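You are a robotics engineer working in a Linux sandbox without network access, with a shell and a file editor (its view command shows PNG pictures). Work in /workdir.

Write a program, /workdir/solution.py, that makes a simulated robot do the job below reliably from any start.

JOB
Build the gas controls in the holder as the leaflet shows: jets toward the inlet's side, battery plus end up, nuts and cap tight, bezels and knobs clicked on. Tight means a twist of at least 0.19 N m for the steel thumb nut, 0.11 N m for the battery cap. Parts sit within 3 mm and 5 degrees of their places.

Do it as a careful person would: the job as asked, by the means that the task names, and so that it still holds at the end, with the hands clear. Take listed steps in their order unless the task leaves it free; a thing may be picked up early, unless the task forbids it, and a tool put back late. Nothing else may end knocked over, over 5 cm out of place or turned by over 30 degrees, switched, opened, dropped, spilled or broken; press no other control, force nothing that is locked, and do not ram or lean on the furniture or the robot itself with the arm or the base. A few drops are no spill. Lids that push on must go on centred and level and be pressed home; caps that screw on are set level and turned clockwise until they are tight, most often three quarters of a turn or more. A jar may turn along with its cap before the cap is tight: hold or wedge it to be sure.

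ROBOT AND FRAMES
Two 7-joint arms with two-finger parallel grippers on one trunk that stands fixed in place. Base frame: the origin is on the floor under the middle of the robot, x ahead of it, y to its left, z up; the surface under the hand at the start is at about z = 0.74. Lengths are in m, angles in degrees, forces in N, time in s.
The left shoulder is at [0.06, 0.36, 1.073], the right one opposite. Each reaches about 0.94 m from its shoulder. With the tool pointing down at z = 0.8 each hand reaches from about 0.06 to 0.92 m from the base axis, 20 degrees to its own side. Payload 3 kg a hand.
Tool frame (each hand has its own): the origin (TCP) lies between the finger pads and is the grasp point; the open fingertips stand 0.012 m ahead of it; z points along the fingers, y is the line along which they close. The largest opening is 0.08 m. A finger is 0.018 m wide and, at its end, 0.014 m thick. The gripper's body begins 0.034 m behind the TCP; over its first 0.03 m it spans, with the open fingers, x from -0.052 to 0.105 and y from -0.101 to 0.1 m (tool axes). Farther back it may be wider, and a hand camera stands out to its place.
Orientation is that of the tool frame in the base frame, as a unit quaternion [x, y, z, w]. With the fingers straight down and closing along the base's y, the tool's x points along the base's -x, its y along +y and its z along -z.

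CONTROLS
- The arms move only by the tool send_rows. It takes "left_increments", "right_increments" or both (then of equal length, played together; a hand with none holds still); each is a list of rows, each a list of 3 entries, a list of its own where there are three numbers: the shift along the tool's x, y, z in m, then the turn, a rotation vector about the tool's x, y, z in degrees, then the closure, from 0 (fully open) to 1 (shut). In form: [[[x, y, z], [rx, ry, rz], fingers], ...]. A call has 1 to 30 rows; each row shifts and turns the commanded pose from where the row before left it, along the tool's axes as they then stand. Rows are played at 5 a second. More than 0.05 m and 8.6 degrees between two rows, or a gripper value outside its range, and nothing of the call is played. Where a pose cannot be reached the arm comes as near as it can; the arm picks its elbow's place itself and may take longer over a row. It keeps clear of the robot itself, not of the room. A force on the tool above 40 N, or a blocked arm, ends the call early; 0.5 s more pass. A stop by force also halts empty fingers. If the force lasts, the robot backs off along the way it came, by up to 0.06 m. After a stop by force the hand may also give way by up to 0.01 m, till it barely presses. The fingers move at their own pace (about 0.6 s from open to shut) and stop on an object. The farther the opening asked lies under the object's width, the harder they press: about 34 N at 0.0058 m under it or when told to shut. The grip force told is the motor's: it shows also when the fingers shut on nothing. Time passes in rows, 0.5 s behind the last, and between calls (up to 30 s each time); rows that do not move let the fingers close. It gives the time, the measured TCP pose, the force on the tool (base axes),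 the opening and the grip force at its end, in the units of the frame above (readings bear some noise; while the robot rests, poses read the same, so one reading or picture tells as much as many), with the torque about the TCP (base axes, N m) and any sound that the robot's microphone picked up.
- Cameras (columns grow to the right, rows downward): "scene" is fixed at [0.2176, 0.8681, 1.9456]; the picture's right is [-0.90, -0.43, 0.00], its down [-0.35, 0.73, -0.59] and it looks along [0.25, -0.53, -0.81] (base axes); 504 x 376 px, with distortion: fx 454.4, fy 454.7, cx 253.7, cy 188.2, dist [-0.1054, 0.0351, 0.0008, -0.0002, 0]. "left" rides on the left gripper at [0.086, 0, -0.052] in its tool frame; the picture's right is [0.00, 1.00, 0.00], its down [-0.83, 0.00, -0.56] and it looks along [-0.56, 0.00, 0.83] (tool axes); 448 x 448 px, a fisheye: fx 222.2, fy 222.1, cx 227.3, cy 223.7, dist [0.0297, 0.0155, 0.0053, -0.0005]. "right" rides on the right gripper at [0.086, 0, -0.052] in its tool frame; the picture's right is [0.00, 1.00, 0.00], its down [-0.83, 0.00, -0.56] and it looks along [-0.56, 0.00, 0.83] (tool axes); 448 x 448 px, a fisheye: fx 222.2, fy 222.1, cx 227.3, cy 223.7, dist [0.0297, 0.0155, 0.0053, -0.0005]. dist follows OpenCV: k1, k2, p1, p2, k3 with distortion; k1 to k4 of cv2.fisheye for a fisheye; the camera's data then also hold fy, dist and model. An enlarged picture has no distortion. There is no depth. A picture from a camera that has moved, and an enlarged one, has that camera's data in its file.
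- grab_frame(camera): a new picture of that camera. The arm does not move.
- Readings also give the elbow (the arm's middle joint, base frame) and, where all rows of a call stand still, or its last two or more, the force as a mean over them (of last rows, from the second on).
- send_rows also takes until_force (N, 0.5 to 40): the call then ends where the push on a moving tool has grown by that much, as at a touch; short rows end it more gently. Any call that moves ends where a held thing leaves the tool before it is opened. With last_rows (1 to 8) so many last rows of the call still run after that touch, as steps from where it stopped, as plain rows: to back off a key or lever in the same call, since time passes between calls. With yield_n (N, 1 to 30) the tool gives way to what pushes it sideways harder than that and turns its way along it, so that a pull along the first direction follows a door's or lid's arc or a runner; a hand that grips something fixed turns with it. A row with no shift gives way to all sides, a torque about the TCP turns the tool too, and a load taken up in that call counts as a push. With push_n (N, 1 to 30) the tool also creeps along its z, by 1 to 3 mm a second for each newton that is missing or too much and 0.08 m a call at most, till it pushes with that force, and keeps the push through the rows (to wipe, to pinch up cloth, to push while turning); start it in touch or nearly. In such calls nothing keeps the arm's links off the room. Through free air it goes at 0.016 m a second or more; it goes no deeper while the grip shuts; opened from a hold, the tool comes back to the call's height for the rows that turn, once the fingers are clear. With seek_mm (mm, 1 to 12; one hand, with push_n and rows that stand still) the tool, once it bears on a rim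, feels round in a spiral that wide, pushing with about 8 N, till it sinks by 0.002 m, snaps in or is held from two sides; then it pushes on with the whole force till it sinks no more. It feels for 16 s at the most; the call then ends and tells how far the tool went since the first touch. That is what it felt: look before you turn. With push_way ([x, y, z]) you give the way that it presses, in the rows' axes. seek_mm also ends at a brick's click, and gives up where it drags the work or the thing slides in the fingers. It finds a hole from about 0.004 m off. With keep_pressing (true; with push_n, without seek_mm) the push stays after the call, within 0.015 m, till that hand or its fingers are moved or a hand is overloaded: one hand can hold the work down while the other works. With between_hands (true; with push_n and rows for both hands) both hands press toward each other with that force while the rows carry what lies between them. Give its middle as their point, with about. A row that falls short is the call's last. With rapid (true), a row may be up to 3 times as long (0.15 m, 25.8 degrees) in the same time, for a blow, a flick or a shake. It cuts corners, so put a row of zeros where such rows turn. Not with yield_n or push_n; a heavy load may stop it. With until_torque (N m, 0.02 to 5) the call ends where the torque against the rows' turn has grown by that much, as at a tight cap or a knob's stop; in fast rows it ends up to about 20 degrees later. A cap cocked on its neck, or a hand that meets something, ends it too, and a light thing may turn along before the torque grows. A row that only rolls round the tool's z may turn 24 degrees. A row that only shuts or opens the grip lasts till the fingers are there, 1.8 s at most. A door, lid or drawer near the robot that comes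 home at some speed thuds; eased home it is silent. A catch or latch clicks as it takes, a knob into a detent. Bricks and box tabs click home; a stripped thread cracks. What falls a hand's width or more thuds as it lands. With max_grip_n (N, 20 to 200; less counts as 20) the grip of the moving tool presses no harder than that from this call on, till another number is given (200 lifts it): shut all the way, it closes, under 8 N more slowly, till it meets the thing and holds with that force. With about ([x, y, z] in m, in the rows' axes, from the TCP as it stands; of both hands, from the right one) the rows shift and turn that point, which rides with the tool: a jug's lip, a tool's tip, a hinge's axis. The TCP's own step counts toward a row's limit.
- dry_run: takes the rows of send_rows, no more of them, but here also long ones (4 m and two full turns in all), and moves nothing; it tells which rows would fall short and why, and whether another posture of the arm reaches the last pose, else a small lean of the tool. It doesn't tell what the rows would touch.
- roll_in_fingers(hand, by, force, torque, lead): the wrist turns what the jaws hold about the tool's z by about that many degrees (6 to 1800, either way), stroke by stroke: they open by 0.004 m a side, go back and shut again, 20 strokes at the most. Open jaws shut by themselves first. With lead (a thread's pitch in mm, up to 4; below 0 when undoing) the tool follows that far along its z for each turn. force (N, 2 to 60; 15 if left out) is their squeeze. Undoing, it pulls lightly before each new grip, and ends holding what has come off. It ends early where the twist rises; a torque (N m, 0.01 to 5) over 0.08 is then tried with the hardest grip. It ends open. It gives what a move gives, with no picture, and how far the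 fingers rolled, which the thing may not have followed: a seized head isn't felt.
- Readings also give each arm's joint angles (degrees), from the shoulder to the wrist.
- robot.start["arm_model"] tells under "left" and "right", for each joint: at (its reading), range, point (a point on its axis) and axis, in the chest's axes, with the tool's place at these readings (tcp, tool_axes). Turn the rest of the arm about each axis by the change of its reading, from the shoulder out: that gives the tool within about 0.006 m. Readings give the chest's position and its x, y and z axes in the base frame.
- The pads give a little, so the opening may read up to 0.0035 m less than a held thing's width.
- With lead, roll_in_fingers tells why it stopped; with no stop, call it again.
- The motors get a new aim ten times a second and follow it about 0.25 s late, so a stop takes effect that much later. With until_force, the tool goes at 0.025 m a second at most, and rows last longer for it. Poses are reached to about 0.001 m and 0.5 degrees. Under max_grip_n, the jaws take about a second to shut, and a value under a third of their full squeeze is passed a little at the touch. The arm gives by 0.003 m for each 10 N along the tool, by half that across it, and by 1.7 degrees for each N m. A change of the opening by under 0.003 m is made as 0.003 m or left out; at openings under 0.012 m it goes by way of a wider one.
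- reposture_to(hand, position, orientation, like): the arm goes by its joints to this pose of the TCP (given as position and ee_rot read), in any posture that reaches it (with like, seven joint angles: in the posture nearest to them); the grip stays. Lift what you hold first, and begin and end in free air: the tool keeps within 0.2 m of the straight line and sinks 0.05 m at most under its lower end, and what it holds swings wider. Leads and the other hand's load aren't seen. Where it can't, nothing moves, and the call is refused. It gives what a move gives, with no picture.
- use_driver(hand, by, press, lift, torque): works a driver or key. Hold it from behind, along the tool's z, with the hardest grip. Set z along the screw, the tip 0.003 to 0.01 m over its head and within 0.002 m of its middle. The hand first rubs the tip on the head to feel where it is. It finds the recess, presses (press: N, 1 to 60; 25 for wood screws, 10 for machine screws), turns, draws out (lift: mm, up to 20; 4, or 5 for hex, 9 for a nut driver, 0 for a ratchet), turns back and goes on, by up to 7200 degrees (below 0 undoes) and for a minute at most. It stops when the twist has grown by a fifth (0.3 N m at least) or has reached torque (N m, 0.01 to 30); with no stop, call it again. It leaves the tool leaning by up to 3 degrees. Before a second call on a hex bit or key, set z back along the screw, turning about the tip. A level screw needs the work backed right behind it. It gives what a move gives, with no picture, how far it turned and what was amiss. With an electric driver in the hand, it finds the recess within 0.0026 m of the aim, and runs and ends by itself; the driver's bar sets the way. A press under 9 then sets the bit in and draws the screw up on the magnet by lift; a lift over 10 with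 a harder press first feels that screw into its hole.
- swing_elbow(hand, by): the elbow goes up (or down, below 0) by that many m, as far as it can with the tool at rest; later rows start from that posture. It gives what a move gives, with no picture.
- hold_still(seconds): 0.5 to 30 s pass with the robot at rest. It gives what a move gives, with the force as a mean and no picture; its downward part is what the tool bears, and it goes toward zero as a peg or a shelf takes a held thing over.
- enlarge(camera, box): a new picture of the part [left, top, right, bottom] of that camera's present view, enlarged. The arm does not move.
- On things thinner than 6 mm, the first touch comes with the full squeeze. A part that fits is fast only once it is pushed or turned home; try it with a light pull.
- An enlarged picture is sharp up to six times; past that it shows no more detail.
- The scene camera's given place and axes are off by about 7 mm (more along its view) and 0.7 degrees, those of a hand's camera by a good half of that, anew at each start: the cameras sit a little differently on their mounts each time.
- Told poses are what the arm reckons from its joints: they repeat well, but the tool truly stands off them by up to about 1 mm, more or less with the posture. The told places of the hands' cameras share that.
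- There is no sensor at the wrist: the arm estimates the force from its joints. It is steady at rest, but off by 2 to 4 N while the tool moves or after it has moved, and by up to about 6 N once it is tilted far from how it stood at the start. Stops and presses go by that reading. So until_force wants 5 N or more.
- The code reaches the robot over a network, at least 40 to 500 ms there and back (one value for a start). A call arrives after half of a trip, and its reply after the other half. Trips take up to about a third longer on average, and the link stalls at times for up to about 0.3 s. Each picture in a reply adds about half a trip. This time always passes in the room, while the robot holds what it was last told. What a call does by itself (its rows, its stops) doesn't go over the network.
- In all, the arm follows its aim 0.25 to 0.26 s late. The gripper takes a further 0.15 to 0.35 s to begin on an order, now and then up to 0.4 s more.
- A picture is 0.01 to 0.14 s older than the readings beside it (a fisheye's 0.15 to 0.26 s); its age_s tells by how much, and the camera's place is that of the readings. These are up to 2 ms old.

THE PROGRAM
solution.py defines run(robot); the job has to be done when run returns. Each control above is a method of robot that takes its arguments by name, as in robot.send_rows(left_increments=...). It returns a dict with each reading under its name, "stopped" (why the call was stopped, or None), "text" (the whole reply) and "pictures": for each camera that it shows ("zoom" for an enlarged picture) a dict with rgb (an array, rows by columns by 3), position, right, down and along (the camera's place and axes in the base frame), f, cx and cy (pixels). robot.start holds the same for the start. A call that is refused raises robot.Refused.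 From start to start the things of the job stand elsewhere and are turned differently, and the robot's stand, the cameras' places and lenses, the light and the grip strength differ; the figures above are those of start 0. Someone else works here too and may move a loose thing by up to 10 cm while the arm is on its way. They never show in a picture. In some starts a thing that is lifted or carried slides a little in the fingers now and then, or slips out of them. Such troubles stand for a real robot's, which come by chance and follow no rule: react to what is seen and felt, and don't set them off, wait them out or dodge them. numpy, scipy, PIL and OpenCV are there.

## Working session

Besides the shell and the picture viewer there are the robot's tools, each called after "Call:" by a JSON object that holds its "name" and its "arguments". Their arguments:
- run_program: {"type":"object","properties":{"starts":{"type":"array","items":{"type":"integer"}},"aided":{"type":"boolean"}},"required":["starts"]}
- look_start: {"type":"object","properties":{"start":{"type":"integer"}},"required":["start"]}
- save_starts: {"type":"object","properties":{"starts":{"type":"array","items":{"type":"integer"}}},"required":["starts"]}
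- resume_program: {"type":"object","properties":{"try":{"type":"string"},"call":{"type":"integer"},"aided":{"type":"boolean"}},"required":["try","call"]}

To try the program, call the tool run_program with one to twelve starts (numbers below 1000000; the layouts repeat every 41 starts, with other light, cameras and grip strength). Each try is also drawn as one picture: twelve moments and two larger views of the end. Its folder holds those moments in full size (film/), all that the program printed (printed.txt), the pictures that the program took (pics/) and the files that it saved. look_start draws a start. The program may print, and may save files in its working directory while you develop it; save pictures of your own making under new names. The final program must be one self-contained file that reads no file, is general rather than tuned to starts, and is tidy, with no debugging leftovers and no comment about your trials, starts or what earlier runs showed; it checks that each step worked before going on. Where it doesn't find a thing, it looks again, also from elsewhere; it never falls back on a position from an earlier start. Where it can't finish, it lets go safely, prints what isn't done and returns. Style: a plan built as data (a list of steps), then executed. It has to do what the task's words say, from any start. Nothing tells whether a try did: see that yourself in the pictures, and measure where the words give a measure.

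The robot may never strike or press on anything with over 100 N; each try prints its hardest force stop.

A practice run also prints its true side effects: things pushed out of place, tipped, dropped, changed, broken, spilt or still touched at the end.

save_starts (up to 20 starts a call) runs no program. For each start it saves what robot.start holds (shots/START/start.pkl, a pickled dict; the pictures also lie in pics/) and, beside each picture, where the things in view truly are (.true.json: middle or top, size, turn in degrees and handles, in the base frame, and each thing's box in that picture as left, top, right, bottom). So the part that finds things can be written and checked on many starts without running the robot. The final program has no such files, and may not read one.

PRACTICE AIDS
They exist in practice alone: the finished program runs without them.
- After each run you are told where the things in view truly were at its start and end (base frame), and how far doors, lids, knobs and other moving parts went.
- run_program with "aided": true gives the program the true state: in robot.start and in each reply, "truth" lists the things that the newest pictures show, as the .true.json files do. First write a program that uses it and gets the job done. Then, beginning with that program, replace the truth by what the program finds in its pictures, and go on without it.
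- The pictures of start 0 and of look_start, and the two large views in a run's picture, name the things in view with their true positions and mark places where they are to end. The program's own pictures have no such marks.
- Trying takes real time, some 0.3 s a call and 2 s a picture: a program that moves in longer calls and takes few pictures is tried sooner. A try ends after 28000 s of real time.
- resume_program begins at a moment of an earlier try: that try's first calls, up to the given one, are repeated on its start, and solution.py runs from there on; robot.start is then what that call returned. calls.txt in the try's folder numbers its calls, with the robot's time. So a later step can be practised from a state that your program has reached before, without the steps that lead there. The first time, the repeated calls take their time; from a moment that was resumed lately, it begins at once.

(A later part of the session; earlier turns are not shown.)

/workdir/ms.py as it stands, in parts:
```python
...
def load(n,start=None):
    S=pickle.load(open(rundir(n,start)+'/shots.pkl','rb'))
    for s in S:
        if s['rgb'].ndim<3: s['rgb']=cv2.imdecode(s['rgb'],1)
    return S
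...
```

Call:
{"name": "run_program", "arguments": {"starts": [1,10]}}

```text
start 1: the program ran to its end; ended at 2194 s after 772 calls; force stops 0; side effects: none; picture: runs/022_start1/film.png
truly, at the start (base frame, m): gas manifold middle [0.803, 0.062, 0.774], turned -91.0 degrees; control strip middle [0.89, 0.069, 0.762], turned -95.0 degrees; gas valve middle [0.885, 0.43, 0.779], turned 42.0 degrees; gas valve middle [0.863, 0.336, 0.779], turned -54.0 degrees; gas valve middle [0.6, 0.254, 0.752], turned 144.0 degrees; white spacer middle [0.625, 0.402, 0.758], turned 126.0 degrees; white spacer middle [0.585, 0.292, 0.758], turned 18.0 degrees; teal battery middle [0.51, -0.323, 0.765], turned 56.0 degrees; black bezel middle [0.596, 0.076, 0.747], turned -109.0 degrees; small silver knob middle [0.674, 0.132, 0.765], turned -85.0 degrees; black bezel middle [0.594, -0.17, 0.747], turned -32.0 degrees; small silver knob middle [0.829, -0.182, 0.767], turned -62.0 degrees; black bezel middle [0.912, -0.277, 0.761], turned -134.0 degrees; small silver knob middle [0.604, -0.245, 0.753], turned 153.0 degrees; steel thumb nut middle [0.747, 0.523, 0.761], turned 135.0 degrees; steel thumb nut middle [0.661, 0.49, 0.761], turned 29.0 degrees
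truly, at the end (base frame, m): gas manifold middle [0.701, 0.087, 0.801], turned -90.0 degrees; control strip middle [0.689, 0.088, 0.827], turned -90.0 degrees; gas valve middle [0.701, 0.112, 0.812], turned -90.0 degrees; gas valve middle [0.701, 0.193, 0.812], turned -90.0 degrees; gas valve middle [0.701, 0.033, 0.812], turned -90.0 degrees; white spacer middle [0.69, 0.247, 0.805], turned -144.0 degrees; white spacer middle [0.689, -0.073, 0.805], turned -60.0 degrees; teal battery middle [0.688, -0.026, 0.835], turned 144.0 degrees; black bezel middle [0.689, 0.193, 0.828], turned 171.0 degrees; small silver knob middle [0.689, 0.193, 0.85], turned -94.0 degrees; black bezel middle [0.689, 0.113, 0.828], turned 44.0 degrees; small silver knob middle [0.689, 0.112, 0.85], turned -92.0 degrees; black bezel middle [0.689, 0.033, 0.828], turned 137.0 degrees; small silver knob middle [0.689, 0.033, 0.85], turned -90.0 degrees; steel thumb nut middle [0.689, 0.247, 0.833], turned 6.0 degrees; steel thumb nut middle [0.689, -0.073, 0.833], turned -98.0 degrees
built 17 real 2086

start 10: the program ran to its end; ended at 2345 s after 794 calls; force stops 0; side effects: none; picture: runs/022_start10/film.png
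truly, at the start (base frame, m): gas manifold middle [0.691, 0.045, 0.774], turned -86.0 degrees; control strip middle [0.794, 0.019, 0.762], turned -93.0 degrees; gas valve middle [0.628, 0.515, 0.779], turned 171.0 degrees; gas valve middle [0.782, 0.255, 0.779], turned 120.0 degrees; gas valve middle [0.753, 0.515, 0.779], turned -43.0 degrees; white spacer middle [0.588, 0.491, 0.747], turned 167.0 degrees; white spacer middle [0.594, 0.127, 0.77], turned 155.0 degrees; teal battery middle [0.522, -0.361, 0.765], turned 99.0 degrees; black bezel middle [0.83, -0.274, 0.747], turned 96.0 degrees; small silver knob middle [0.585, 0.0, 0.765], turned -99.0 degrees; black bezel middle [0.716, -0.235, 0.761], turned 79.0 degrees; small silver knob middle [0.528, -0.089, 0.753], turned 145.0 degrees; black bezel middle [0.628, -0.181, 0.761], turned -154.0 degrees; small silver knob middle [0.736, -0.475, 0.753], turned 92.0 degrees; steel thumb nut middle [0.822, 0.342, 0.747], turned -49.0 degrees; steel thumb nut middle [0.769, 0.441, 0.747], turned 4.0 degrees
truly, at the end (base frame, m): gas manifold middle [0.601, 0.037, 0.801], turned -90.0 degrees; control strip middle [0.589, 0.038, 0.827], turned -90.0 degrees; gas valve middle [0.601, 0.062, 0.812], turned -90.0 degrees; gas valve middle [0.601, -0.018, 0.812], turned -90.0 degrees; gas valve middle [0.601, 0.143, 0.812], turned -90.0 degrees; white spacer middle [0.589, -0.122, 0.805], turned -162.0 degrees; white spacer middle [0.589, 0.197, 0.805], turned -161.0 degrees; teal battery middle [0.589, -0.076, 0.835], turned -171.0 degrees; black bezel middle [0.589, 0.063, 0.828], turned -174.0 degrees; small silver knob middle [0.589, 0.143, 0.85], turned -90.0 degrees; black bezel middle [0.589, 0.143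, 0.828], turned 155.0 degrees; small silver knob middle [0.589, 0.062, 0.85], turned -90.0 degrees; black bezel middle [0.589, -0.017, 0.828], turned -74.0 degrees; small silver knob middle [0.736, -0.475, 0.753], turned 92.0 degrees; steel thumb nut middle [0.589, -0.123, 0.833], turned -160.0 degrees; steel thumb nut middle [0.589, 0.197, 0.833], turned -119.0 degrees
Traceback (most recent call last):
  File "solution.py", line 1632, in take
    raise Trouble(f"the {thing.kind.name} has to be taken another way")
<run_path>.Trouble: the knob has to be taken another way

During handling of the above exception, another exception occurred:

Traceback (most recent call last):
  File "solution.py", line 2149, in g
    if len(DEV['troubles']) - DEV['base'] >= 4: raise SystemError('too many troubles')
                                                ^^^^^^^^^^^^^^^^^^^^^^^^^^^^^^^^^^^^^^
SystemError: too many troubles
built 16 real 2251 347 spacer 2: the spacer has to be taken another way; 780 knob 3: the knob has to be taken another way; 784 knob 3: the knob has to be taken another way; 790 knob 3: the knob has to be taken another way; 794 knob 3: the knob has to be taken another way
```

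Call:
{"name": "run_program", "arguments": {"starts": [5,20]}}

```text
start 5: the program ran to its end; ended at 2225 s after 903 calls; force stops 0; side effects: none; picture: runs/023_start5/film.png
truly, at the start (base frame, m): gas manifold middle [0.752, -0.002, 0.774], turned -90.0 degrees; control strip middle [0.824, -0.013, 0.762], turned -90.0 degrees; gas valve middle [0.568, 0.115, 0.752], turned 57.0 degrees; gas valve middle [0.675, 0.498, 0.779], turned -3.0 degrees; gas valve middle [0.54, 0.299, 0.779], turned 111.0 degrees; white spacer middle [0.85, 0.206, 0.758], turned -11.0 degrees; white spacer middle [0.575, 0.39, 0.758], turned -138.0 degrees; teal battery middle [0.696, -0.53, 0.765], turned -171.0 degrees; black bezel middle [0.858, -0.268, 0.747], turned -20.0 degrees; small silver knob middle [0.707, -0.474, 0.762], turned -158.0 degrees; black bezel middle [0.563, -0.345, 0.751], turned 55.0 degrees; small silver knob middle [0.715, -0.38, 0.767], turned -96.0 degrees; black bezel middle [0.589, -0.159, 0.75], turned -136.0 degrees; small silver knob middle [0.575, -0.479, 0.753], turned 26.0 degrees; steel thumb nut middle [0.729, 0.466, 0.747], turned -54.0 degrees; steel thumb nut middle [0.69, 0.148, 0.752], turned 87.0 degrees
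truly, at the end (base frame, m): gas manifold middle [0.651, -0.013, 0.801], turned -90.0 degrees; control strip middle [0.639, -0.014, 0.827], turned -90.0 degrees; gas valve middle [0.651, -0.069, 0.812], turned -90.0 degrees; gas valve middle [0.652, 0.091, 0.812], turned -90.0 degrees; gas valve middle [0.652, 0.011, 0.812], turned -90.0 degrees; white spacer middle [0.639, -0.173, 0.805], turned 2.0 degrees; white spacer middle [0.639, 0.146, 0.805], turned 130.0 degrees; teal battery middle [0.639, -0.128, 0.835], turned -64.0 degrees; black bezel middle [0.639, 0.011, 0.828], turned -20.0 degrees; small silver knob middle [0.639, -0.069, 0.85], turned -90.0 degrees; black bezel middle [0.639, -0.069, 0.828], turned 37.0 degrees; small silver knob middle [0.64, 0.091, 0.85], turned -91.0 degrees; black bezel middle [0.64, 0.091, 0.828], turned -141.0 degrees; small silver knob middle [0.64, 0.011, 0.85], turned -91.0 degrees; steel thumb nut middle [0.639, 0.147, 0.833], turned -170.0 degrees; steel thumb nut middle [0.639, -0.173, 0.833], turned 143.0 degrees
built 17 real 2485 572 cap: the cap has to be taken another way; 605 cap: the cap was not gripped; 616 cap: the cap is not where it was; 756 bezel 3: the bezel has to be taken another way

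start 20: the program ran to its end; ended at 1434 s after 470 calls; force stops 0; side effects: cf nut1 is still touched; picture: runs/023_start20/film.png
truly, at the start (base frame, m): gas manifold middle [0.734, 0.078, 0.774], turned -94.0 degrees; control strip middle [0.837, 0.089, 0.762], turned -88.0 degrees; gas valve middle [0.765, 0.427, 0.793], turned 139.0 degrees; gas valve middle [0.544, 0.184, 0.779], turned 148.0 degrees; gas valve middle [0.836, 0.551, 0.779], turned -55.0 degrees; white spacer middle [0.73, 0.334, 0.772], turned -43.0 degrees; white spacer middle [0.584, 0.432, 0.758], turned 156.0 degrees; teal battery middle [0.528, -0.097, 0.765], turned -171.0 degrees; black bezel middle [0.723, -0.146, 0.761], turned 114.0 degrees; small silver knob middle [0.883, -0.252, 0.753], turned -42.0 degrees; black bezel middle [0.536, -0.318, 0.747], turned 154.0 degrees; small silver knob middle [0.628, 0.06, 0.765], turned -59.0 degrees; black bezel middle [0.677, -0.392, 0.747], turned -92.0 degrees; small silver knob middle [0.805, -0.201, 0.767], turned -142.0 degrees; steel thumb nut middle [0.829, 0.466, 0.747], turned 126.0 degrees; steel thumb nut middle [0.846, 0.335, 0.747], turned -16.0 degrees
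truly, at the end (base frame, m): gas manifold middle [0.651, 0.088, 0.801], turned -90.0 degrees; control strip middle [0.639, 0.088, 0.827], turned -90.0 degrees; gas valve middle [0.651, 0.032, 0.812], turned -91.0 degrees; gas valve middle [0.65, 0.112, 0.812], turned -91.0 degrees; gas valve middle [0.65, 0.192, 0.812], turned -90.0 degrees; white spacer middle [0.639, 0.247, 0.805], turned -132.0 degrees; white spacer middle [0.639, -0.073, 0.805], turned 52.0 degrees; teal battery middle [0.528, -0.097, 0.765], turned -171.0 degrees; black bezel middle [0.723, -0.146, 0.761], turned 114.0 degrees; small silver knob middle [0.883, -0.252, 0.753], turned -42.0 degrees; black bezel middle [0.536, -0.318, 0.747], turned 154.0 degrees; small silver knob middle [0.491, 0.036, 0.753], turned -62.0 degrees; black bezel middle [0.677, -0.392, 0.747], turned -92.0 degrees; small silver knob middle [0.805, -0.201, 0.767], turned -142.0 degrees; steel thumb nut middle [0.887, 0.466, 0.747], turned 126.0 degrees; steel thumb nut middle [0.638, 0.248, 0.845], turned 46.0 degrees
Traceback (most recent call last):
  File "solution.py", line 1383, in plan_route
    raise Trouble(f"no clear way for the {arm.hand} hand")
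<run_path>.Trouble: no clear way for the left hand

During handling of the above exception, another exception occurred:

Traceback (most recent call last):
  File "solution.py", line 2149, in g
    if len(DEV['troubles']) - DEV['base'] >= 4: raise SystemError('too many troubles')
                                                ^^^^^^^^^^^^^^^^^^^^^^^^^^^^^^^^^^^^^^
SystemError: too many troubles
built 7 real 1394 164 manifold: the right hand did not get there (stopped in row 7 (right hand): the held thing left the t; 467 nut 1: it does not screw on; 468 : no clear way for the left hand; 469 : no clear way for the left hand; 470 : no clear way for the left hand
```

```bash
cd /workdir; ls -la --time-style=full-iso runs/02[23]*/o_01[0-9]* | awk '{print $7,$9}' | sed -n '1~8p' | head -12
```

```text
09:00:22.423540145 runs/022_start1/o_0129_m0.jpg
09:01:39.779812999 runs/022_start1/o_0166_m0.jpg
09:02:06.375909699 runs/022_start1/o_0186_l0.jpg
09:01:28.262230624 runs/022_start10/o_0170_m1.jpg
09:03:13.727840877 runs/022_start10/o_0198_a2.jpg
09:40:04.681956439 runs/023_start20/o_0154_a1.jpg
09:39:49.569199983 runs/023_start5/o_0157_m0.jpg
09:40:17.696663182 runs/023_start5/o_0177_l0.jpg
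```

```bash
cd /workdir && sed -n '/fit battery/,$p' runs/022_start10/full.txt | grep -v -E "^MARK|aim|grasp|^  |Traceback|^$" | cut -c1-220 | head -75
```

```text
== 521 fit battery right cost 0.9 from [ 0.522 -0.361  0.765] tilt 0 hold [ 0.  0. 45.] slant 0.0 yaw 0 lean 0 -> [ 0.589 -0.076  0.855] yaw 90 lean 0
531 measure battery [ 0.5229 -0.3606  0.7649] tilt 0.3 sup 0.68 like 1.00 [ 0.79  0.61 -0.25] mm [ 0.07 -0.34  0.04] deg
539 load gap 13.2 sup 0.67 d [ 0.81  0.15 -0.82] [ 0.08 -0.82 13.54]
543 entry at [ 0.2  -0.59 41.49] F [-0.3 -0.9 -0.5] T [-0.11 -0.03 -0.11] gap 0.0132 []
544 press at [ 0.4  -0.19  7.49] F [-0.1 -0.5  0.8] T [-0.12 -0.06 -0.19] gap 0.0132 ['stop 26 (right hand): fo']
550 measure battery [ 0.5892 -0.0766  0.8345] tilt 0.6 sup 0.72 like 1.00 [ 0.11 -0.01 -0.08] mm [-0.33 -0.5  -0.02] deg
550 placed battery [ 0.31 -0.27  1.91] mm [  0.  -0. 180.] deg
== 550 fit cap right cost 1.2 from [ 0.588 -0.37   0.767] tilt 0 hold [ 0.  0. 15.] slant 0.0 yaw -2 lean 0 -> [ 0.589 -0.076  0.856] yaw 90 lean 0
558 measure cap [ 0.5884 -0.3692  0.7666] tilt 0.1 sup 0.78 like 0.99 [ 0.38  0.48 -0.23] mm [ 0.09  0.03 -0.21] deg
566 load gap 30.0 sup 0.57 d [-0.12  0.31  0.03] [-0.03 -0.92  1.41]
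570 entry at [ 0.4  -0.19 10.31] F [-0.6 -0.1  0. ] T [-0.17 -0.02 -0.23] gap 0.03 []
571 press at [ 0.5  -0.29  3.61] F [-0.5  0.6  0.5] T [-0.22 -0.04 -0.22] gap 0.03 ['stop 7 (right hand): for']
572 roll at  F [-0.1 -0.8 -0.1] T [-0.23  0.11 -0.35] gap 0.0462 ['fingers rolled: 692.0', 'strokes: 6', 'stopped: the twist at the wrist rose to the torque asked for']
== 574 fit bezel 1 right cost 4.5 from [ 0.716 -0.235  0.761] tilt 0 hold [ 0.   0.  16.5] slant 0.0 yaw 15 lean 0 -> [0.589 0.143 0.837] yaw 90 lean 0
582 measure bezel [ 0.7161 -0.2341  0.7605] tilt 0.1 sup 0.53 like 0.93 [ 0.01  0.67 -0.62] mm [-0.11 -0.06 -0.13] deg
590 load gap 47.0 sup 0.63 d [ 0.17  0.32 -0.25] [-0.    0.32  1.2 ]
594 entry at [-0.01  0.55  6.4 ] F [ 0.5 -0.3  0. ] T [-0.18  0.05 -0.23] gap 0.047 []
595 press at [0.09 0.45 1.3 ] F [-1.5 -0.1  0.4] T [-0.21 -0.17 -0.22] gap 0.047 ['stop 8 (right hand): for']
603 p20 at [0.62 0.41 1.01] F [-1.1 -0.4 -0.3] T [-0.18 -0.11 -0.18] gap 0.0146 ['heard: snap', 'stop 18 (right hand): fo']
== 604 fit bezel 2 right cost 4.7 from [ 0.83  -0.274  0.747] tilt 0 hold [ 0.   0.  16.5] slant 0.0 yaw -0 lean 0 -> [0.588 0.062 0.837] yaw 90 lean 0
612 measure bezel [ 0.8302 -0.2731  0.7467] tilt 0.0 sup 0.58 like 1.00 [-0.1   0.76 -0.1 ] mm [-0.04  0.01 -0.01] deg
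620 load gap 46.7 sup 0.61 d [-0.05  0.38 -0.24] [-0.   -0.43 -0.4 ]
624 entry at [-0.81 -0.34  6.42] F [ 0.2 -1.  -0.5] T [-0.03  0.13 -0.33] gap 0.0467 []
625 press at [-0.71 -0.24  1.52] F [-0.1  0.   1.7] T [-0.14  0.1  -0.33] gap 0.0467 ['stop 6 (right hand): for']
633 p20 at [0.17 0.93 1.59] F [-0.1 -0.2  2.4] T [-0.19 -0.01 -0.35] gap 0.0154 ['stop 17 (right hand): fo']
634 p28 at [0.37 0.63 0.59] F [-0.6 -1.1  2.3] T [-0.11 -0.06 -0.33] gap 0.0151 ['heard: snap', 'stop 17 (right hand): fo']
== 635 relocate bezel right cost 8.1 from [ 0.628 -0.181  0.76 ] tilt 17 hold [-2.6 -1.5 18. ] slant 35.0 yaw -86 lean 18 -> [ 0.382 -0.191  0.758] yaw 30 lean 35
640 measure bezel [ 0.6286 -0.1801  0.7607] tilt 17.3 sup 0.57 like 0.99 [0.37 0.18 0.49] mm [ 0.94  0.36 -0.14] deg
648 load gap 46.7 sup 0.71 d [ 0.24  0.35 -0.54] [-0.06 -1.41 -2.97]
656 measure bezel [ 0.3792 -0.1939  0.7472] tilt 0.8 sup 0.63 like 1.00 [0.08 1.38 0.22] mm [ 0.55 -0.62  2.76] deg
== 656 fit bezel 3 left cost 4.6 from [ 0.379 -0.194  0.747] tilt 0 hold [ 0.   0.  16.5] slant 0.0 yaw -58 lean 0 -> [ 0.589 -0.018  0.837] yaw -90 lean 0
665 measure bezel [ 0.3787 -0.1945  0.7466] tilt 0.9 sup 0.64 like 1.00 [ 0.59  0.69 -0.63] mm [ 0.85 -0.17  0.76] deg
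673 load gap 46.2 sup 0.69 d [ 0.34  0.16 -0.35] [ 0.39 -0.08  2.61]
677 entry at [-0.78  0.16  6.59] F [-0.2  2.   1.3] T [-0.32 -0.28  0.37] gap 0.0462 []
678 press at [-0.58 -0.04  4.79] F [1.  0.5 0.5] T [-0.19 -0.15  0.36] gap 0.0462 ['stop 6 (left hand): forc']
679 seek True at [-2.08  0.76  1.59] F [1.6 1.  1.4] T [-0.05 -0.38  0.41] gap 0.0459 ['the left tool went since', 'stop 5 (left hand): it s']
687 p20 at [ 0.65 -0.52  0.67] F [ 1.4 -0.4  1.3] T [ 0.14 -0.1   0.29] gap 0.0146 ['heard: snap', 'stop 18 (left hand): for']
== 688 fit knob 1 right cost 0.7 from [0.379 0.046 0.753] tilt 0 hold [ 0.  0. 18.] slant 0.0 yaw 60 lean 0 -> [0.589 0.143 0.855] yaw 45 lean 0
698 measure knob [0.3794 0.046  0.7523] tilt 0.2 sup 0.68 like 0.96 [ 0.16 -0.04 -0.56] mm [ 0.22 -0.04 -0.25] deg
706 load gap 36.5 sup 0.61 d [-0.02  0.35  0.39] [0.   0.12 0.61]
710 entry at [ 0.73  0.19 14.68] F [-0.3 -0.5 -0.8] T [-0.15  0.   -0.17] gap 0.0365 []
711 press at [ 0.73 -0.01  0.18] F [-1.6 -0.7  1.2] T [-0.14 -0.02 -0.26] gap 0.0365 ['stop 14 (right hand): fo']
719 p20 at [ 0.34  0.9  -0.47] F [-0.1 -0.3  0.6] T [-0.09  0.15 -0.19] gap 0.0154 ['heard: snap', 'stop 20 (right hand): fo']
== 720 relocate knob left cost 7.3 from [ 0.528 -0.089  0.753] tilt 0 hold [ 0.   0.  20.5] slant -30.0 yaw 11 lean 30 -> [ 0.38  -0.132  0.763] yaw -30 lean 21
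727 measure knob [ 0.5277 -0.0891  0.7521] tilt 0.4 sup 0.65 like 0.98 [-0.06  0.15 -0.66] mm [-0.28  0.33 -1.35] deg
735 load gap 36.5 sup 0.59 d [ 0.24  0.22 -0.01] [-0.   -0.25  0.55]
743 measure knob [ 0.3815 -0.1343  0.7522] tilt 0.5 sup 0.60 like 0.97 [-4.66 -3.42 -1.15] mm [-0.29  0.38 -0.06] deg
== 743 fit knob 2 left cost 1.4 from [ 0.381 -0.134  0.753] tilt 0 hold [ 0.  0. 18.] slant 0.0 yaw -180 lean 0 -> [0.589 0.061 0.855] yaw -15 lean 0
753 measure knob [ 0.3816 -0.1345  0.7526] tilt 0.4 sup 0.69 like 0.95 [-0.23 -0.02 -0.04] mm [ 0.4  -0.1   0.82] deg
761 load gap 36.5 sup 0.65 d [ 0.44  0.22 -0.19] [-0.   -0.37 -0.67]
765 entry at [-0.15  0.35 15.36] F [1.4 0.  0.4] T [ 0.13 -0.09  0.39] gap 0.0365 []
766 press at [ 0.15 -0.25  0.06] F [1.  1.9 2. ] T [-0.22 -0.01  0.26] gap 0.0365 ['stop 14 (left hand): for']
774 p20 at [ 0.35  0.07 -0.06] F [0.6 0.3 0.4] T [-0.29 -0.4   0.4 ] gap 0.0154 ['heard: snap', 'stop 20 (left hand): for']
== 775 relocate knob right cost 10.1 from [ 0.736 -0.474  0.753] tilt 176 hold [0. 0. 6.] slant 155.0 yaw -61 lean 21 -> [ 0.385 -0.129  0.762] yaw 30 lean 47
780 measure knob [ 0.7367 -0.4743  0.7521] tilt 177.6 sup 0.47 like 0.95 [0.18 0.08 0.94] mm [ -1.42   1.54 174.99] deg
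780 TROUBLE ['advance', '<genexpr>', 'relocate', 'take']
knob 3: the knob has to be taken another way
== 780 relocate knob right cost 4.1 from [ 0.736 -0.474  0.753] tilt 180 hold [0. 0. 6.] slant -180.0 yaw -6 lean 0 -> [ 0.379 -0.073  0.761] yaw 54 lean 0
784 measure knob [ 0.7363 -0.4736  0.7526] tilt 176.6 sup 0.52 like 0.99 [-0.26 -0.48  0.66] mm [  -1.29   -5.05 -176.04] deg
784 TROUBLE ['advance', '<genexpr>', 'relocate', 'take']
knob 3: the knob has to be taken another way
== 784 relocate knob right cost 10.1 from [ 0.737 -0.474  0.753] tilt 180 hold [-0. -0.  3.] slant 150.0 yaw 47 lean 30 -> [ 0.388 -0.127  0.76 ] yaw 30 lean 51
790 measure knob [ 0.7362 -0.4737  0.7531] tilt 179.5 sup 0.50 like 0.99 [-0.23 -0.38 -0.41] mm [  0.22  -0.42 -37.23] deg
790 TROUBLE ['advance', '<genexpr>', 'relocate', 'take']
knob 3: the knob has to be taken another way
== 790 relocate knob right cost 4.0 from [ 0.736 -0.474  0.753] tilt 180 hold [0. 0. 6.] slant -180.0 yaw -15 lean 0 -> [ 0.378 -0.072  0.761] yaw 45 lean 0
794 measure knob [ 0.7362 -0.4736  0.7531] tilt 176.5 sup 0.50 like 0.99 [-0.29  0.8   0.21] mm [ 3.55  0.12 46.63] deg
794 TROUBLE ['advance', '<genexpr>', 'relocate', 'take']
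<run_path>.Trouble: the knob has to be taken another way
During handling of the above exception, another exception occurred:
SystemError: too many troubles
```

```bash
cd /workdir && sed -n '/^MARK/,$p' runs/023_start20/full.txt | grep -v -E "^MARK|aim|grasp|^  |Traceback|^$" | cut -c1-220 | grep -v -E "entry|placed" | head -90
```

```text
== 125 relocate knob left cost 0.8 from [0.627 0.059 0.764] tilt 0 hold [ 0.  0. 18.] slant 0.0 yaw -28 lean 0 -> [0.49  0.035 0.758] yaw -30 lean 0
130 measure knob [0.6273 0.0593 0.7638] tilt 0.3 sup 0.70 like 0.95 [ 0.29  0.33 -0.73] mm [ 0.09 -0.32 -0.43] deg
138 load gap 34.8 sup 0.23 d [6.56 0.31 0.25] [-0.34 -6.4   4.81]
145 measure knob [0.4901 0.0354 0.7525] tilt 0.4 sup 0.73 like 0.96 [-0.18  0.09 -0.78] mm [ 0.13 -0.4  -1.72] deg
== 145 fit manifold right cost 1.9 from [0.733 0.077 0.773] tilt 0 hold [ 0.   0.  16.5] slant 0 yaw 87 lean 0 -> [0.64  0.086 0.783] yaw 90 lean 0
158 measure manifold [0.7344 0.0769 0.7747] tilt 0.2 sup 0.51 like 0.94 [0.48 1.05 1.49] mm [-0.13 -0.16 -0.57] deg
164 TROUBLE ['advance', 'fit_in', 'take', 'move']
manifold: the right hand did not get there (stopped in row 7 (right hand): the held thing left the tool; the commanded pose is now the measured one)
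== 191 fit manifold right cost 1.9 from [0.733 0.078 0.773] tilt 0 hold [ 0.   0.  16.5] slant 0 yaw 87 lean 0 -> [0.64  0.086 0.783] yaw 90 lean 0
213 measure manifold [0.7343 0.078  0.7744] tilt 0.2 sup 0.54 like 0.94 [0.32 1.17 1.18] mm [-0.02 -0.17 -0.39] deg
222 load gap 20.0 sup 0.74 d [ 0.16  0.07 -0.26] [-0.24 -0.22  0.12]
226 load gap 20.0 sup 0.74 d [-0.06 -0.19  0.24] [-0.61 -0.1   0.02]
231 press at [ 0.07 -0.12  0.53] F [-0.4  0.9 -0.7] T [-0.15  0.03  0.15] gap 0.02 ['stop 15 (right hand): fo']
239 measure manifold [0.6522 0.086  0.8015] tilt 0.4 sup 0.65 like 0.98 [0.09 0.73 0.75] mm [ 0.35 -0.12 -0.06] deg
== 239 fit valve 1 left cost 0.2 from [0.835 0.55  0.778] tilt 0 hold [ 0.8  0.  42. ] slant 0 yaw 35 lean 0 -> [0.64  0.19  0.829] yaw -0 lean 0
249 measure valve [0.8354 0.5498 0.7773] tilt 0.1 sup 0.59 like 0.95 [ 0.43  0.19 -1.12] mm [-0.14  0.02  0.14] deg
257 load gap 6.1 sup 0.70 d [0.71 0.09 0.03] [ 0.    0.09 -0.52]
262 press at [0.08 0.15 0.58] F [0.2 1.3 1.6] T [-0.07  0.1   0.18] gap 0.0061 ['stop 14 (left hand): for']
268 measure valve [0.6504 0.1916 0.8106] tilt 0.3 sup 0.64 like 0.98 [ 0.11 -0.02  0.45] mm [-0.32 -0.05 -0.44] deg
== 268 fit valve 2 left cost 0.7 from [0.543 0.183 0.778] tilt 0 hold [ 0.8  0.  42. ] slant 0 yaw -123 lean 0 -> [0.638 0.111 0.828] yaw -0 lean 0
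276 measure valve [0.5429 0.1839 0.7783] tilt 0.1 sup 0.61 like 0.94 [ 0.13 -0.56  0.4 ] mm [0.01 0.09 0.68] deg
284 load gap 6.1 sup 0.71 d [-0.1   0.06 -0.08] [ 0.    0.06 -0.29]
289 press at [-0.04 -0.57  0.52] F [-0.6  1.4  0.5] T [-0.18 -0.13  0.14] gap 0.0061 ['stop 14 (left hand): for']
295 measure valve [0.6504 0.111  0.8114] tilt 0.2 sup 0.67 like 0.97 [ 0.93 -0.04  0.73] mm [-0.17 -0.03 -0.38] deg
== 295 fit valve 3 left cost 0.9 from [0.764 0.426 0.793] tilt 0 hold [ 0.8  0.  42. ] slant 0 yaw -131 lean 0 -> [0.638 0.031 0.828] yaw -0 lean 0
303 measure valve [0.7648 0.4265 0.7924] tilt 0.1 sup 0.64 like 0.95 [-0.23 -0.25 -0.25] mm [-0.01 -0.15  0.09] deg
311 load gap 6.1 sup 0.70 d [0.21 0.08 0.42] [ 0.   -0.04 -0.48]
316 press at [0.32 0.28 0.25] F [0.1 0.9 0.8] T [0.04 0.07 0.  ] gap 0.0061 ['stop 14 (left hand): for']
322 measure valve [0.6505 0.0317 0.8112] tilt 0.2 sup 0.69 like 0.97 [0.22 0.13 0.3 ] mm [-0.18 -0.01 -0.59] deg
== 322 fit spacer 1 left cost 1.0 from [0.729 0.334 0.771] tilt 0 hold [ 0.  0. 25.] slant 0.0 yaw -1 lean 0 -> [0.638 0.247 0.812] yaw -90 lean 0
330 measure spacer [0.7288 0.3334 0.7714] tilt 0.1 sup 0.84 like 0.90 [-0.28 -0.18 -0.08] mm [-0.15  0.02  0.04] deg
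338 load gap 14.2 sup 0.69 d [-0.13  0.03 -0.27] [ 0.43  1.51 -1.34]
344 press at [ 0.24 -0.5   0.13] F [-0.1  1.5  1. ] T [-0.08  0.05  0.06] gap 0.0142 ['stop 6 (left hand): forc']
350 measure spacer [0.6388 0.2465 0.8045] tilt 0.1 sup 0.91 like 0.98 [0.3  0.36 0.15] mm [-0.11  0.04  0.03] deg
== 350 fit spacer 2 left cost 0.9 from [0.583 0.431 0.758] tilt 0 hold [ 0.  0. 25.] slant 0.0 yaw 15 lean 0 -> [ 0.638 -0.073  0.811] yaw -90 lean 0
359 measure spacer [0.5831 0.4312 0.7571] tilt 0.2 sup 0.87 like 0.84 [ 0.19 -0.19 -1.11] mm [-0.07  0.14 -0.19] deg
368 load gap 13.9 sup 0.62 d [-0.3  -0.08 -0.17] [-0.13  1.49 -2.46]
374 press at [-0.12 -0.66  0.05] F [0.5 1.8 1. ] T [-0.11  0.06  0.08] gap 0.0139 ['stop 6 (left hand): forc']
380 measure spacer [ 0.6388 -0.0734  0.8043] tilt 0.3 sup 0.79 like 0.98 [ 0.17  0.28 -0.02] mm [-0.3   0.16 -0.48] deg
== 380 fit strip right cost 4.4 from [0.836 0.088 0.762] tilt 0 hold [114.   0.  37.] slant -20 yaw 3 lean 20 -> [ 0.639 -0.027  0.841] yaw -0 lean 20
404 measure strip [0.8369 0.0885 0.7619] tilt 0.3 sup 0.69 like 0.97 [-0.6   0.94  0.37] mm [ 0.33 -0.03 -0.18] deg
413 load gap 22.3 sup 0.74 d [-0.17  0.19 -0.18] [ 0.23 -0.02  0.29]
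419 load gap 22.3 sup 0.71 d [-0.06  0.06  0.37] [ 0.12 -0.04  0.04]
424 press at [ 0.47 -0.01  0.07] F [ 0.   1.8 -0.7] T [-0.45  0.21 -0.08] gap 0.0223 ['stop 13 (right hand): fo']
434 measure strip [0.6402 0.0866 0.8268] tilt 0.4 sup 0.74 like 0.98 [-0.38  0.56 -0.61] mm [ 0.35 -0.14 -0.15] deg
== 434 fit nut 1 left cost 2.4 from [0.845 0.335 0.748] tilt 0 hold [ 0.  0. 15.] slant 0.0 yaw -6 lean 0 -> [0.64  0.246 0.841] yaw -90 lean 0
446 measure nut [0.8452 0.3343 0.747 ] tilt 0.3 sup 0.78 like 0.93 [-0.23 -0.52 -0.82] mm [-0.27  0.13  0.25] deg
454 load gap 23.8 sup 0.80 d [ 1.12  0.03 -0.62] [-0.    0.41  0.59]
459 press at [-0.1  -0.34  6.28] F [-0.5  0.9  0.1] T [-0.09 -0.23  0.17] gap 0.0238 ['stop 8 (left hand): forc']
460 roll at  F [-1.2  1.3 -0.4] T [-0.19 -0.1   0.1 ] gap 0.038 ['fingers rolled: 1050.0', 'strokes: 7']
461 roll at  F [-1.5  1.  -0.1] T [-0.11 -0.08  0.04] gap 0.0377 ['fingers rolled: 900.0', 'strokes: 6']
462 roll at  F [0.1 0.9 0.2] T [-0.06  0.09  0.03] gap 0.0374 ['fingers rolled: 900.0', 'strokes: 7']
463 roll at  F [-0.4  0.1 -1.3] T [0.01 0.02 0.14] gap 0.0383 ['fingers rolled: 900.0', 'strokes: 6']
464 roll at  F [-0.1  0.4 -0.2] T [0.04 0.02 0.05] gap 0.0383 ['fingers rolled: 900.0', 'strokes: 6']
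465 undo at  F [ 0.7  1.5 -1.2] T [-0.12  0.18 -0.02] gap 0.0377 ['fingers rolled: -851.0', 'strokes: 6']
466 undo at  F [ 0.1  0.6 -0.1] T [ 0.01 -0.07 -0.06] gap 0.0377 ['fingers rolled: -950.0', 'strokes: 6']
467 undo at  F [ 0.3  0.9 -2.2] T [-0.11 -0.07  0.06] gap 0.0235 ['fingers rolled: -540.0', 'strokes: 4', 'stopped: it has come off its thread and is still held']
467 TROUBLE ['advance', 'fit_in', 'screw']
nut 1: it does not screw on
468 TROUBLE ['empty_hands', 'put_down', 'travel', 'plan_route']
nut 1: no clear way for the left hand
469 TROUBLE ['empty_hands', 'put_down', 'travel', 'plan_route']
nut 1: no clear way for the left hand
470 TROUBLE ['empty_hands', 'put_down', 'travel', 'plan_route']
<run_path>.Trouble: no clear way for the left hand
During handling of the above exception, another exception occurred:
SystemError: too many troubles
```

View /workdir/runs/022_start1/film.png

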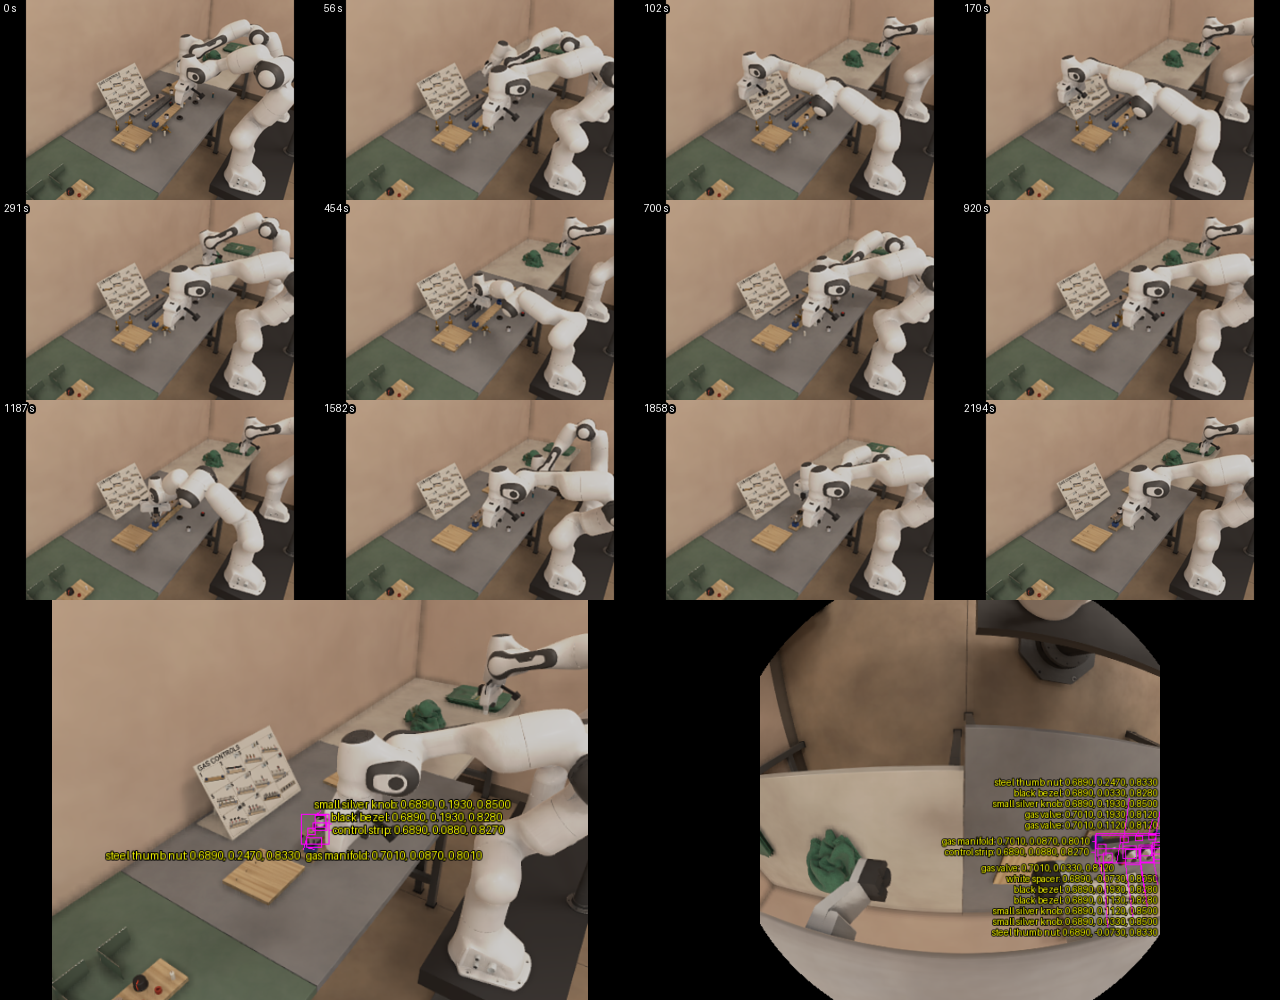

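```bash
cd /workdir && ./py - <<'E'
import pickle,numpy as np,glob
np.set_printoptions(suppress=True,linewidth=200,precision=4)
for f in sorted(glob.glob('runs/02[0-3]*/log.pkl')):
    L=pickle.load(open(f,'rb')); print(f)
    for i,(n,k,r) in enumerate(L):
        if n=='roll_in_fingers':
            h=k['hand']; p=L[i-1][2]
            print(' ',i,'%.0f'%(r['t']-p['t']),h[0],k['by'],np.array(p[h+'_position']),np.array(r[h+'_position']),'g',p[h+'_finger_gap'],r[h+'_finger_gap'],p[h+'_grasp_force'],r.get('fingers rolled'),r.get('strokes'),r.get('heard'),r['stopped'],p[h+'_joint angles'][6],r[h+'_joint angles'][6])
L=pickle.load(open('runs/023_start20/log.pkl','rb'))
print(L[462][2]['text'][-900:])
E
```

```text
runs/020_start1/log.pkl
runs/020_start10/log.pkl
  464 64 l 1440 [0.5889 0.1988 0.846 ] [0.5885 0.1965 0.8442] g 0.024 0.0378 32.7 1050.0 7 None None -72.2 -199.5
  465 62 l 1440 [0.5885 0.1965 0.8442] [0.5882 0.1967 0.8435] g 0.0378 0.0378 0.1 900.0 6 None None -199.5 -198.3
  466 38 l 1440 [0.5882 0.1967 0.8435] [0.5887 0.1961 0.8436] g 0.0378 0.0375 0.1 264.0 4 None the twist at the wrist rose to the torque asked for -198.3 -114.0
  490 64 l 1440 [ 0.589  -0.1239  0.8456] [ 0.589  -0.1234  0.8443] g 0.0243 0.0383 33.5 1070.0 7 None None -35.7 -196.8
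  491 62 l 1440 [ 0.589  -0.1234  0.8443] [ 0.5885 -0.1235  0.8427] g 0.0383 0.0383 0.0 900.0 6 None None -196.8 -196.9
  492 84 l 1440 [ 0.5885 -0.1235  0.8427] [ 0.5895 -0.1234  0.8476] g 0.0383 0.0583 0.1 347.0 8 None the twist at the wrist rose to the torque asked for -196.9 -187.0
runs/021_start26/log.pkl
runs/021_start27/log.pkl
runs/022_start1/log.pkl
  477 65 l 1440 [0.6893 0.2477 0.8473] [0.6889 0.2472 0.8458] g 0.0239 0.0384 43.5 1040.0 7 None None -75.4 -197.7
  478 64 l 1440 [0.6889 0.2472 0.8458] [0.6889 0.2468 0.8448] g 0.0384 0.0388 0.0 900.0 6 None None -197.7 -197.6
  479 59 l 1440 [0.6889 0.2468 0.8448] [0.6887 0.2476 0.8448] g 0.0388 0.0376 0.0 440.0 6 None the twist at the wrist rose to the torque asked for -197.6 -55.4
  503 65 l 1440 [ 0.6894 -0.0732  0.8465] [ 0.6888 -0.0735  0.8441] g 0.0236 0.038 43.1 1050.0 7 None None -47.1 -190.4
  504 64 l 1440 [ 0.6888 -0.0735  0.8441] [ 0.6892 -0.0736  0.8429] g 0.038 0.0376 0.0 900.0 6 None None -190.4 -191.9
  505 82 l 1440 [ 0.6892 -0.0736  0.8429] [ 0.6895 -0.0719  0.8429] g 0.0376 0.0376 0.1 834.0 8 None None -191.9 -73.2
  506 54 l 1440 [ 0.6895 -0.0719  0.8429] [ 0.6887 -0.0729  0.843 ] g 0.0376 0.0376 0.1 384.0 7 None the twist at the wrist rose to the torque asked for -73.2 67.4
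  560 62 l 1440 [ 0.6912 -0.0263  0.8624] [ 0.6888 -0.0265  0.8603] g 0.0296 0.0464 43.3 684.0 7 None the twist at the wrist rose to the torque asked for -63.4 -43.5
runs/022_start10/log.pkl
  490 63 l 1440 [0.5889 0.1979 0.8468] [0.5887 0.1971 0.8452] g 0.024 0.0378 32.9 1050.0 7 None None -69.2 -199.2
  491 62 l 1440 [0.5887 0.1971 0.8452] [0.5887 0.196  0.8449] g 0.0378 0.0378 0.1 900.0 6 None None -199.2 -197.6
  492 71 l 1440 [0.5887 0.196  0.8449] [0.5885 0.1959 0.8469] g 0.0378 0.0375 0.1 620.0 7 None the twist at the wrist rose to the torque asked for -197.6 -54.3
  517 65 l 1440 [ 0.5889 -0.1241  0.8492] [ 0.5887 -0.1243  0.8485] g 0.0235 0.0378 33.1 1070.0 7 None None -36.2 -196.6
  518 62 l 1440 [ 0.5887 -0.1243  0.8485] [ 0.5885 -0.124   0.8474] g 0.0378 0.0375 0.0 890.0 6 None None -196.6 -187.3
  519 45 l 1440 [ 0.5885 -0.124   0.8474] [ 0.5884 -0.1236  0.8469] g 0.0375 0.0367 0.2 260.0 5 None the twist at the wrist rose to the torque asked for -187.3 -42.8
  572 53 r 1440 [ 0.5894 -0.0766  0.86  ] [ 0.5889 -0.0768  0.8572] g 0.03 0.0462 33.1 692.0 6 None the twist at the wrist rose to the torque asked for -52.1 54.7
runs/023_start20/log.pkl
  460 64 l 1440 [0.6387 0.2471 0.8462] [0.6381 0.2463 0.8432] g 0.0238 0.038 36.8 1050.0 7 None None -72.8 -204.0
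  461 63 l 1440 [0.6381 0.2463 0.8432] [0.6379 0.2464 0.842 ] g 0.038 0.0377 0.0 900.0 6 None None -204.0 -203.2
  462 71 l 1440 [0.6379 0.2464 0.842 ] [0.6377 0.2475 0.8415] g 0.0377 0.0374 0.1 900.0 7 None None -203.2 -203.5
  463 70 l 1440 [0.6377 0.2475 0.8415] [0.6377 0.2469 0.842 ] g 0.0374 0.0383 0.1 900.0 6 None None -203.5 -202.8
  464 68 l 1440 [0.6377 0.2469 0.842 ] [0.638  0.2467 0.8421] g 0.0383 0.0383 0.0 900.0 6 None None -202.8 -202.8
  465 63 l -1440 [0.638  0.2467 0.8421] [0.6387 0.2475 0.8451] g 0.0383 0.0377 0.0 -851.0 6 None None -202.8 75.3
  466 75 l -1440 [0.6387 0.2475 0.8451] [0.638  0.2477 0.8492] g 0.0377 0.0377 0.1 -950.0 6 None None 75.3 119.2
  467 45 l -1440 [0.638  0.2477 0.8492] [0.6382 0.2464 0.8557] g 0.0377 0.0235 0.1 -540.0 4 None it has come off its thread and is still held 119.2 116.3
runs/023_start5/log.pkl
  462 64 l 1440 [0.6393 0.1481 0.8462] [0.639  0.1465 0.8422] g 0.0241 0.038 33.9 1050.0 7 None None -66.7 -195.8
  463 62 l 1440 [0.639  0.1465 0.8422] [0.6386 0.147  0.8394] g 0.038 0.038 0.1 900.0 6 None None -195.8 -194.4
  464 47 l 1440 [0.6386 0.147  0.8394] [0.6385 0.1468 0.8392] g 0.038 0.0377 0.0 364.0 5 None the twist at the wrist rose to the torque asked for -194.4 -37.8
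  514 64 l 1440 [ 0.6389 -0.1731  0.8492] [ 0.639  -0.1732  0.8459] g 0.0237 0.0378 33.9 1050.0 7 None None -38.8 -186.0
  515 62 l 1440 [ 0.639  -0.1732  0.8459] [ 0.6387 -0.1731  0.843 ] g 0.0378 0.0378 0.0 900.0 6 None None -186.0 -186.9
  516 62 l 1440 [ 0.6387 -0.1731  0.843 ] [ 0.6391 -0.173   0.8443] g 0.0378 0.0378 0.1 651.0 6 None None -186.9 -63.1
  517 56 l 1440 [ 0.6391 -0.173   0.8443] [ 0.6388 -0.1734  0.8437] g 0.0378 0.0376 0.1 479.0 7 None the twist at the wrist rose to the torque asked for -63.1 -8.0
  663 60 l 1440 [ 0.6382 -0.1278  0.8602] [ 0.6383 -0.129   0.8573] g 0.0295 0.0463 34.1 704.0 7 None the twist at the wrist rose to the torque asked for -43.4 -46.9
t: 1105.7
left_position: [0.6377, 0.2475, 0.8415]
left_ee_rot: [0.863, -0.505, 0.006, 0.0]
left_wrist_force: [0.1, 0.9, 0.2]
left_mean force: [0.57, 1.07, 0.22]
left_ft_torque: [-0.06, 0.09, 0.03]
left_finger_gap: 0.0374
left_grasp_force: 0.1
left_joint angles: [-33.8, 37.3, 45.5, 117.1, -40.2, 41.5, -203.5]
left_elbow: [0.2901, 0.4429, 1.289]
right_position: [0.3589, -0.5196, 1.0995]
right_ee_rot: [0.003, 1.0, 0.003, -0.003]
right_wrist_force: [0.3, 0.8, 2.9]
right_mean force: [0.33, 0.84, 2.86]
right_ft_torque: [-0.03, 0.11, 0.03]
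right_finger_gap: 0.0322
right_grasp_force: 0.1
right_joint angles: [-159.9, 51.8, 140.6, 148.6, -30.4, 78.2, 0.6]
right_elbow: [-0.118, -0.4809, 1.3179]
chest position: [0.0001, -0.0001, 1.073]
chest axes: [[1.0, 0.0, 0.0], [0.0, 1.0, 0.0], [0.0, 0.0, 1.0]]
fingers rolled: 900.0
strokes: 7
```

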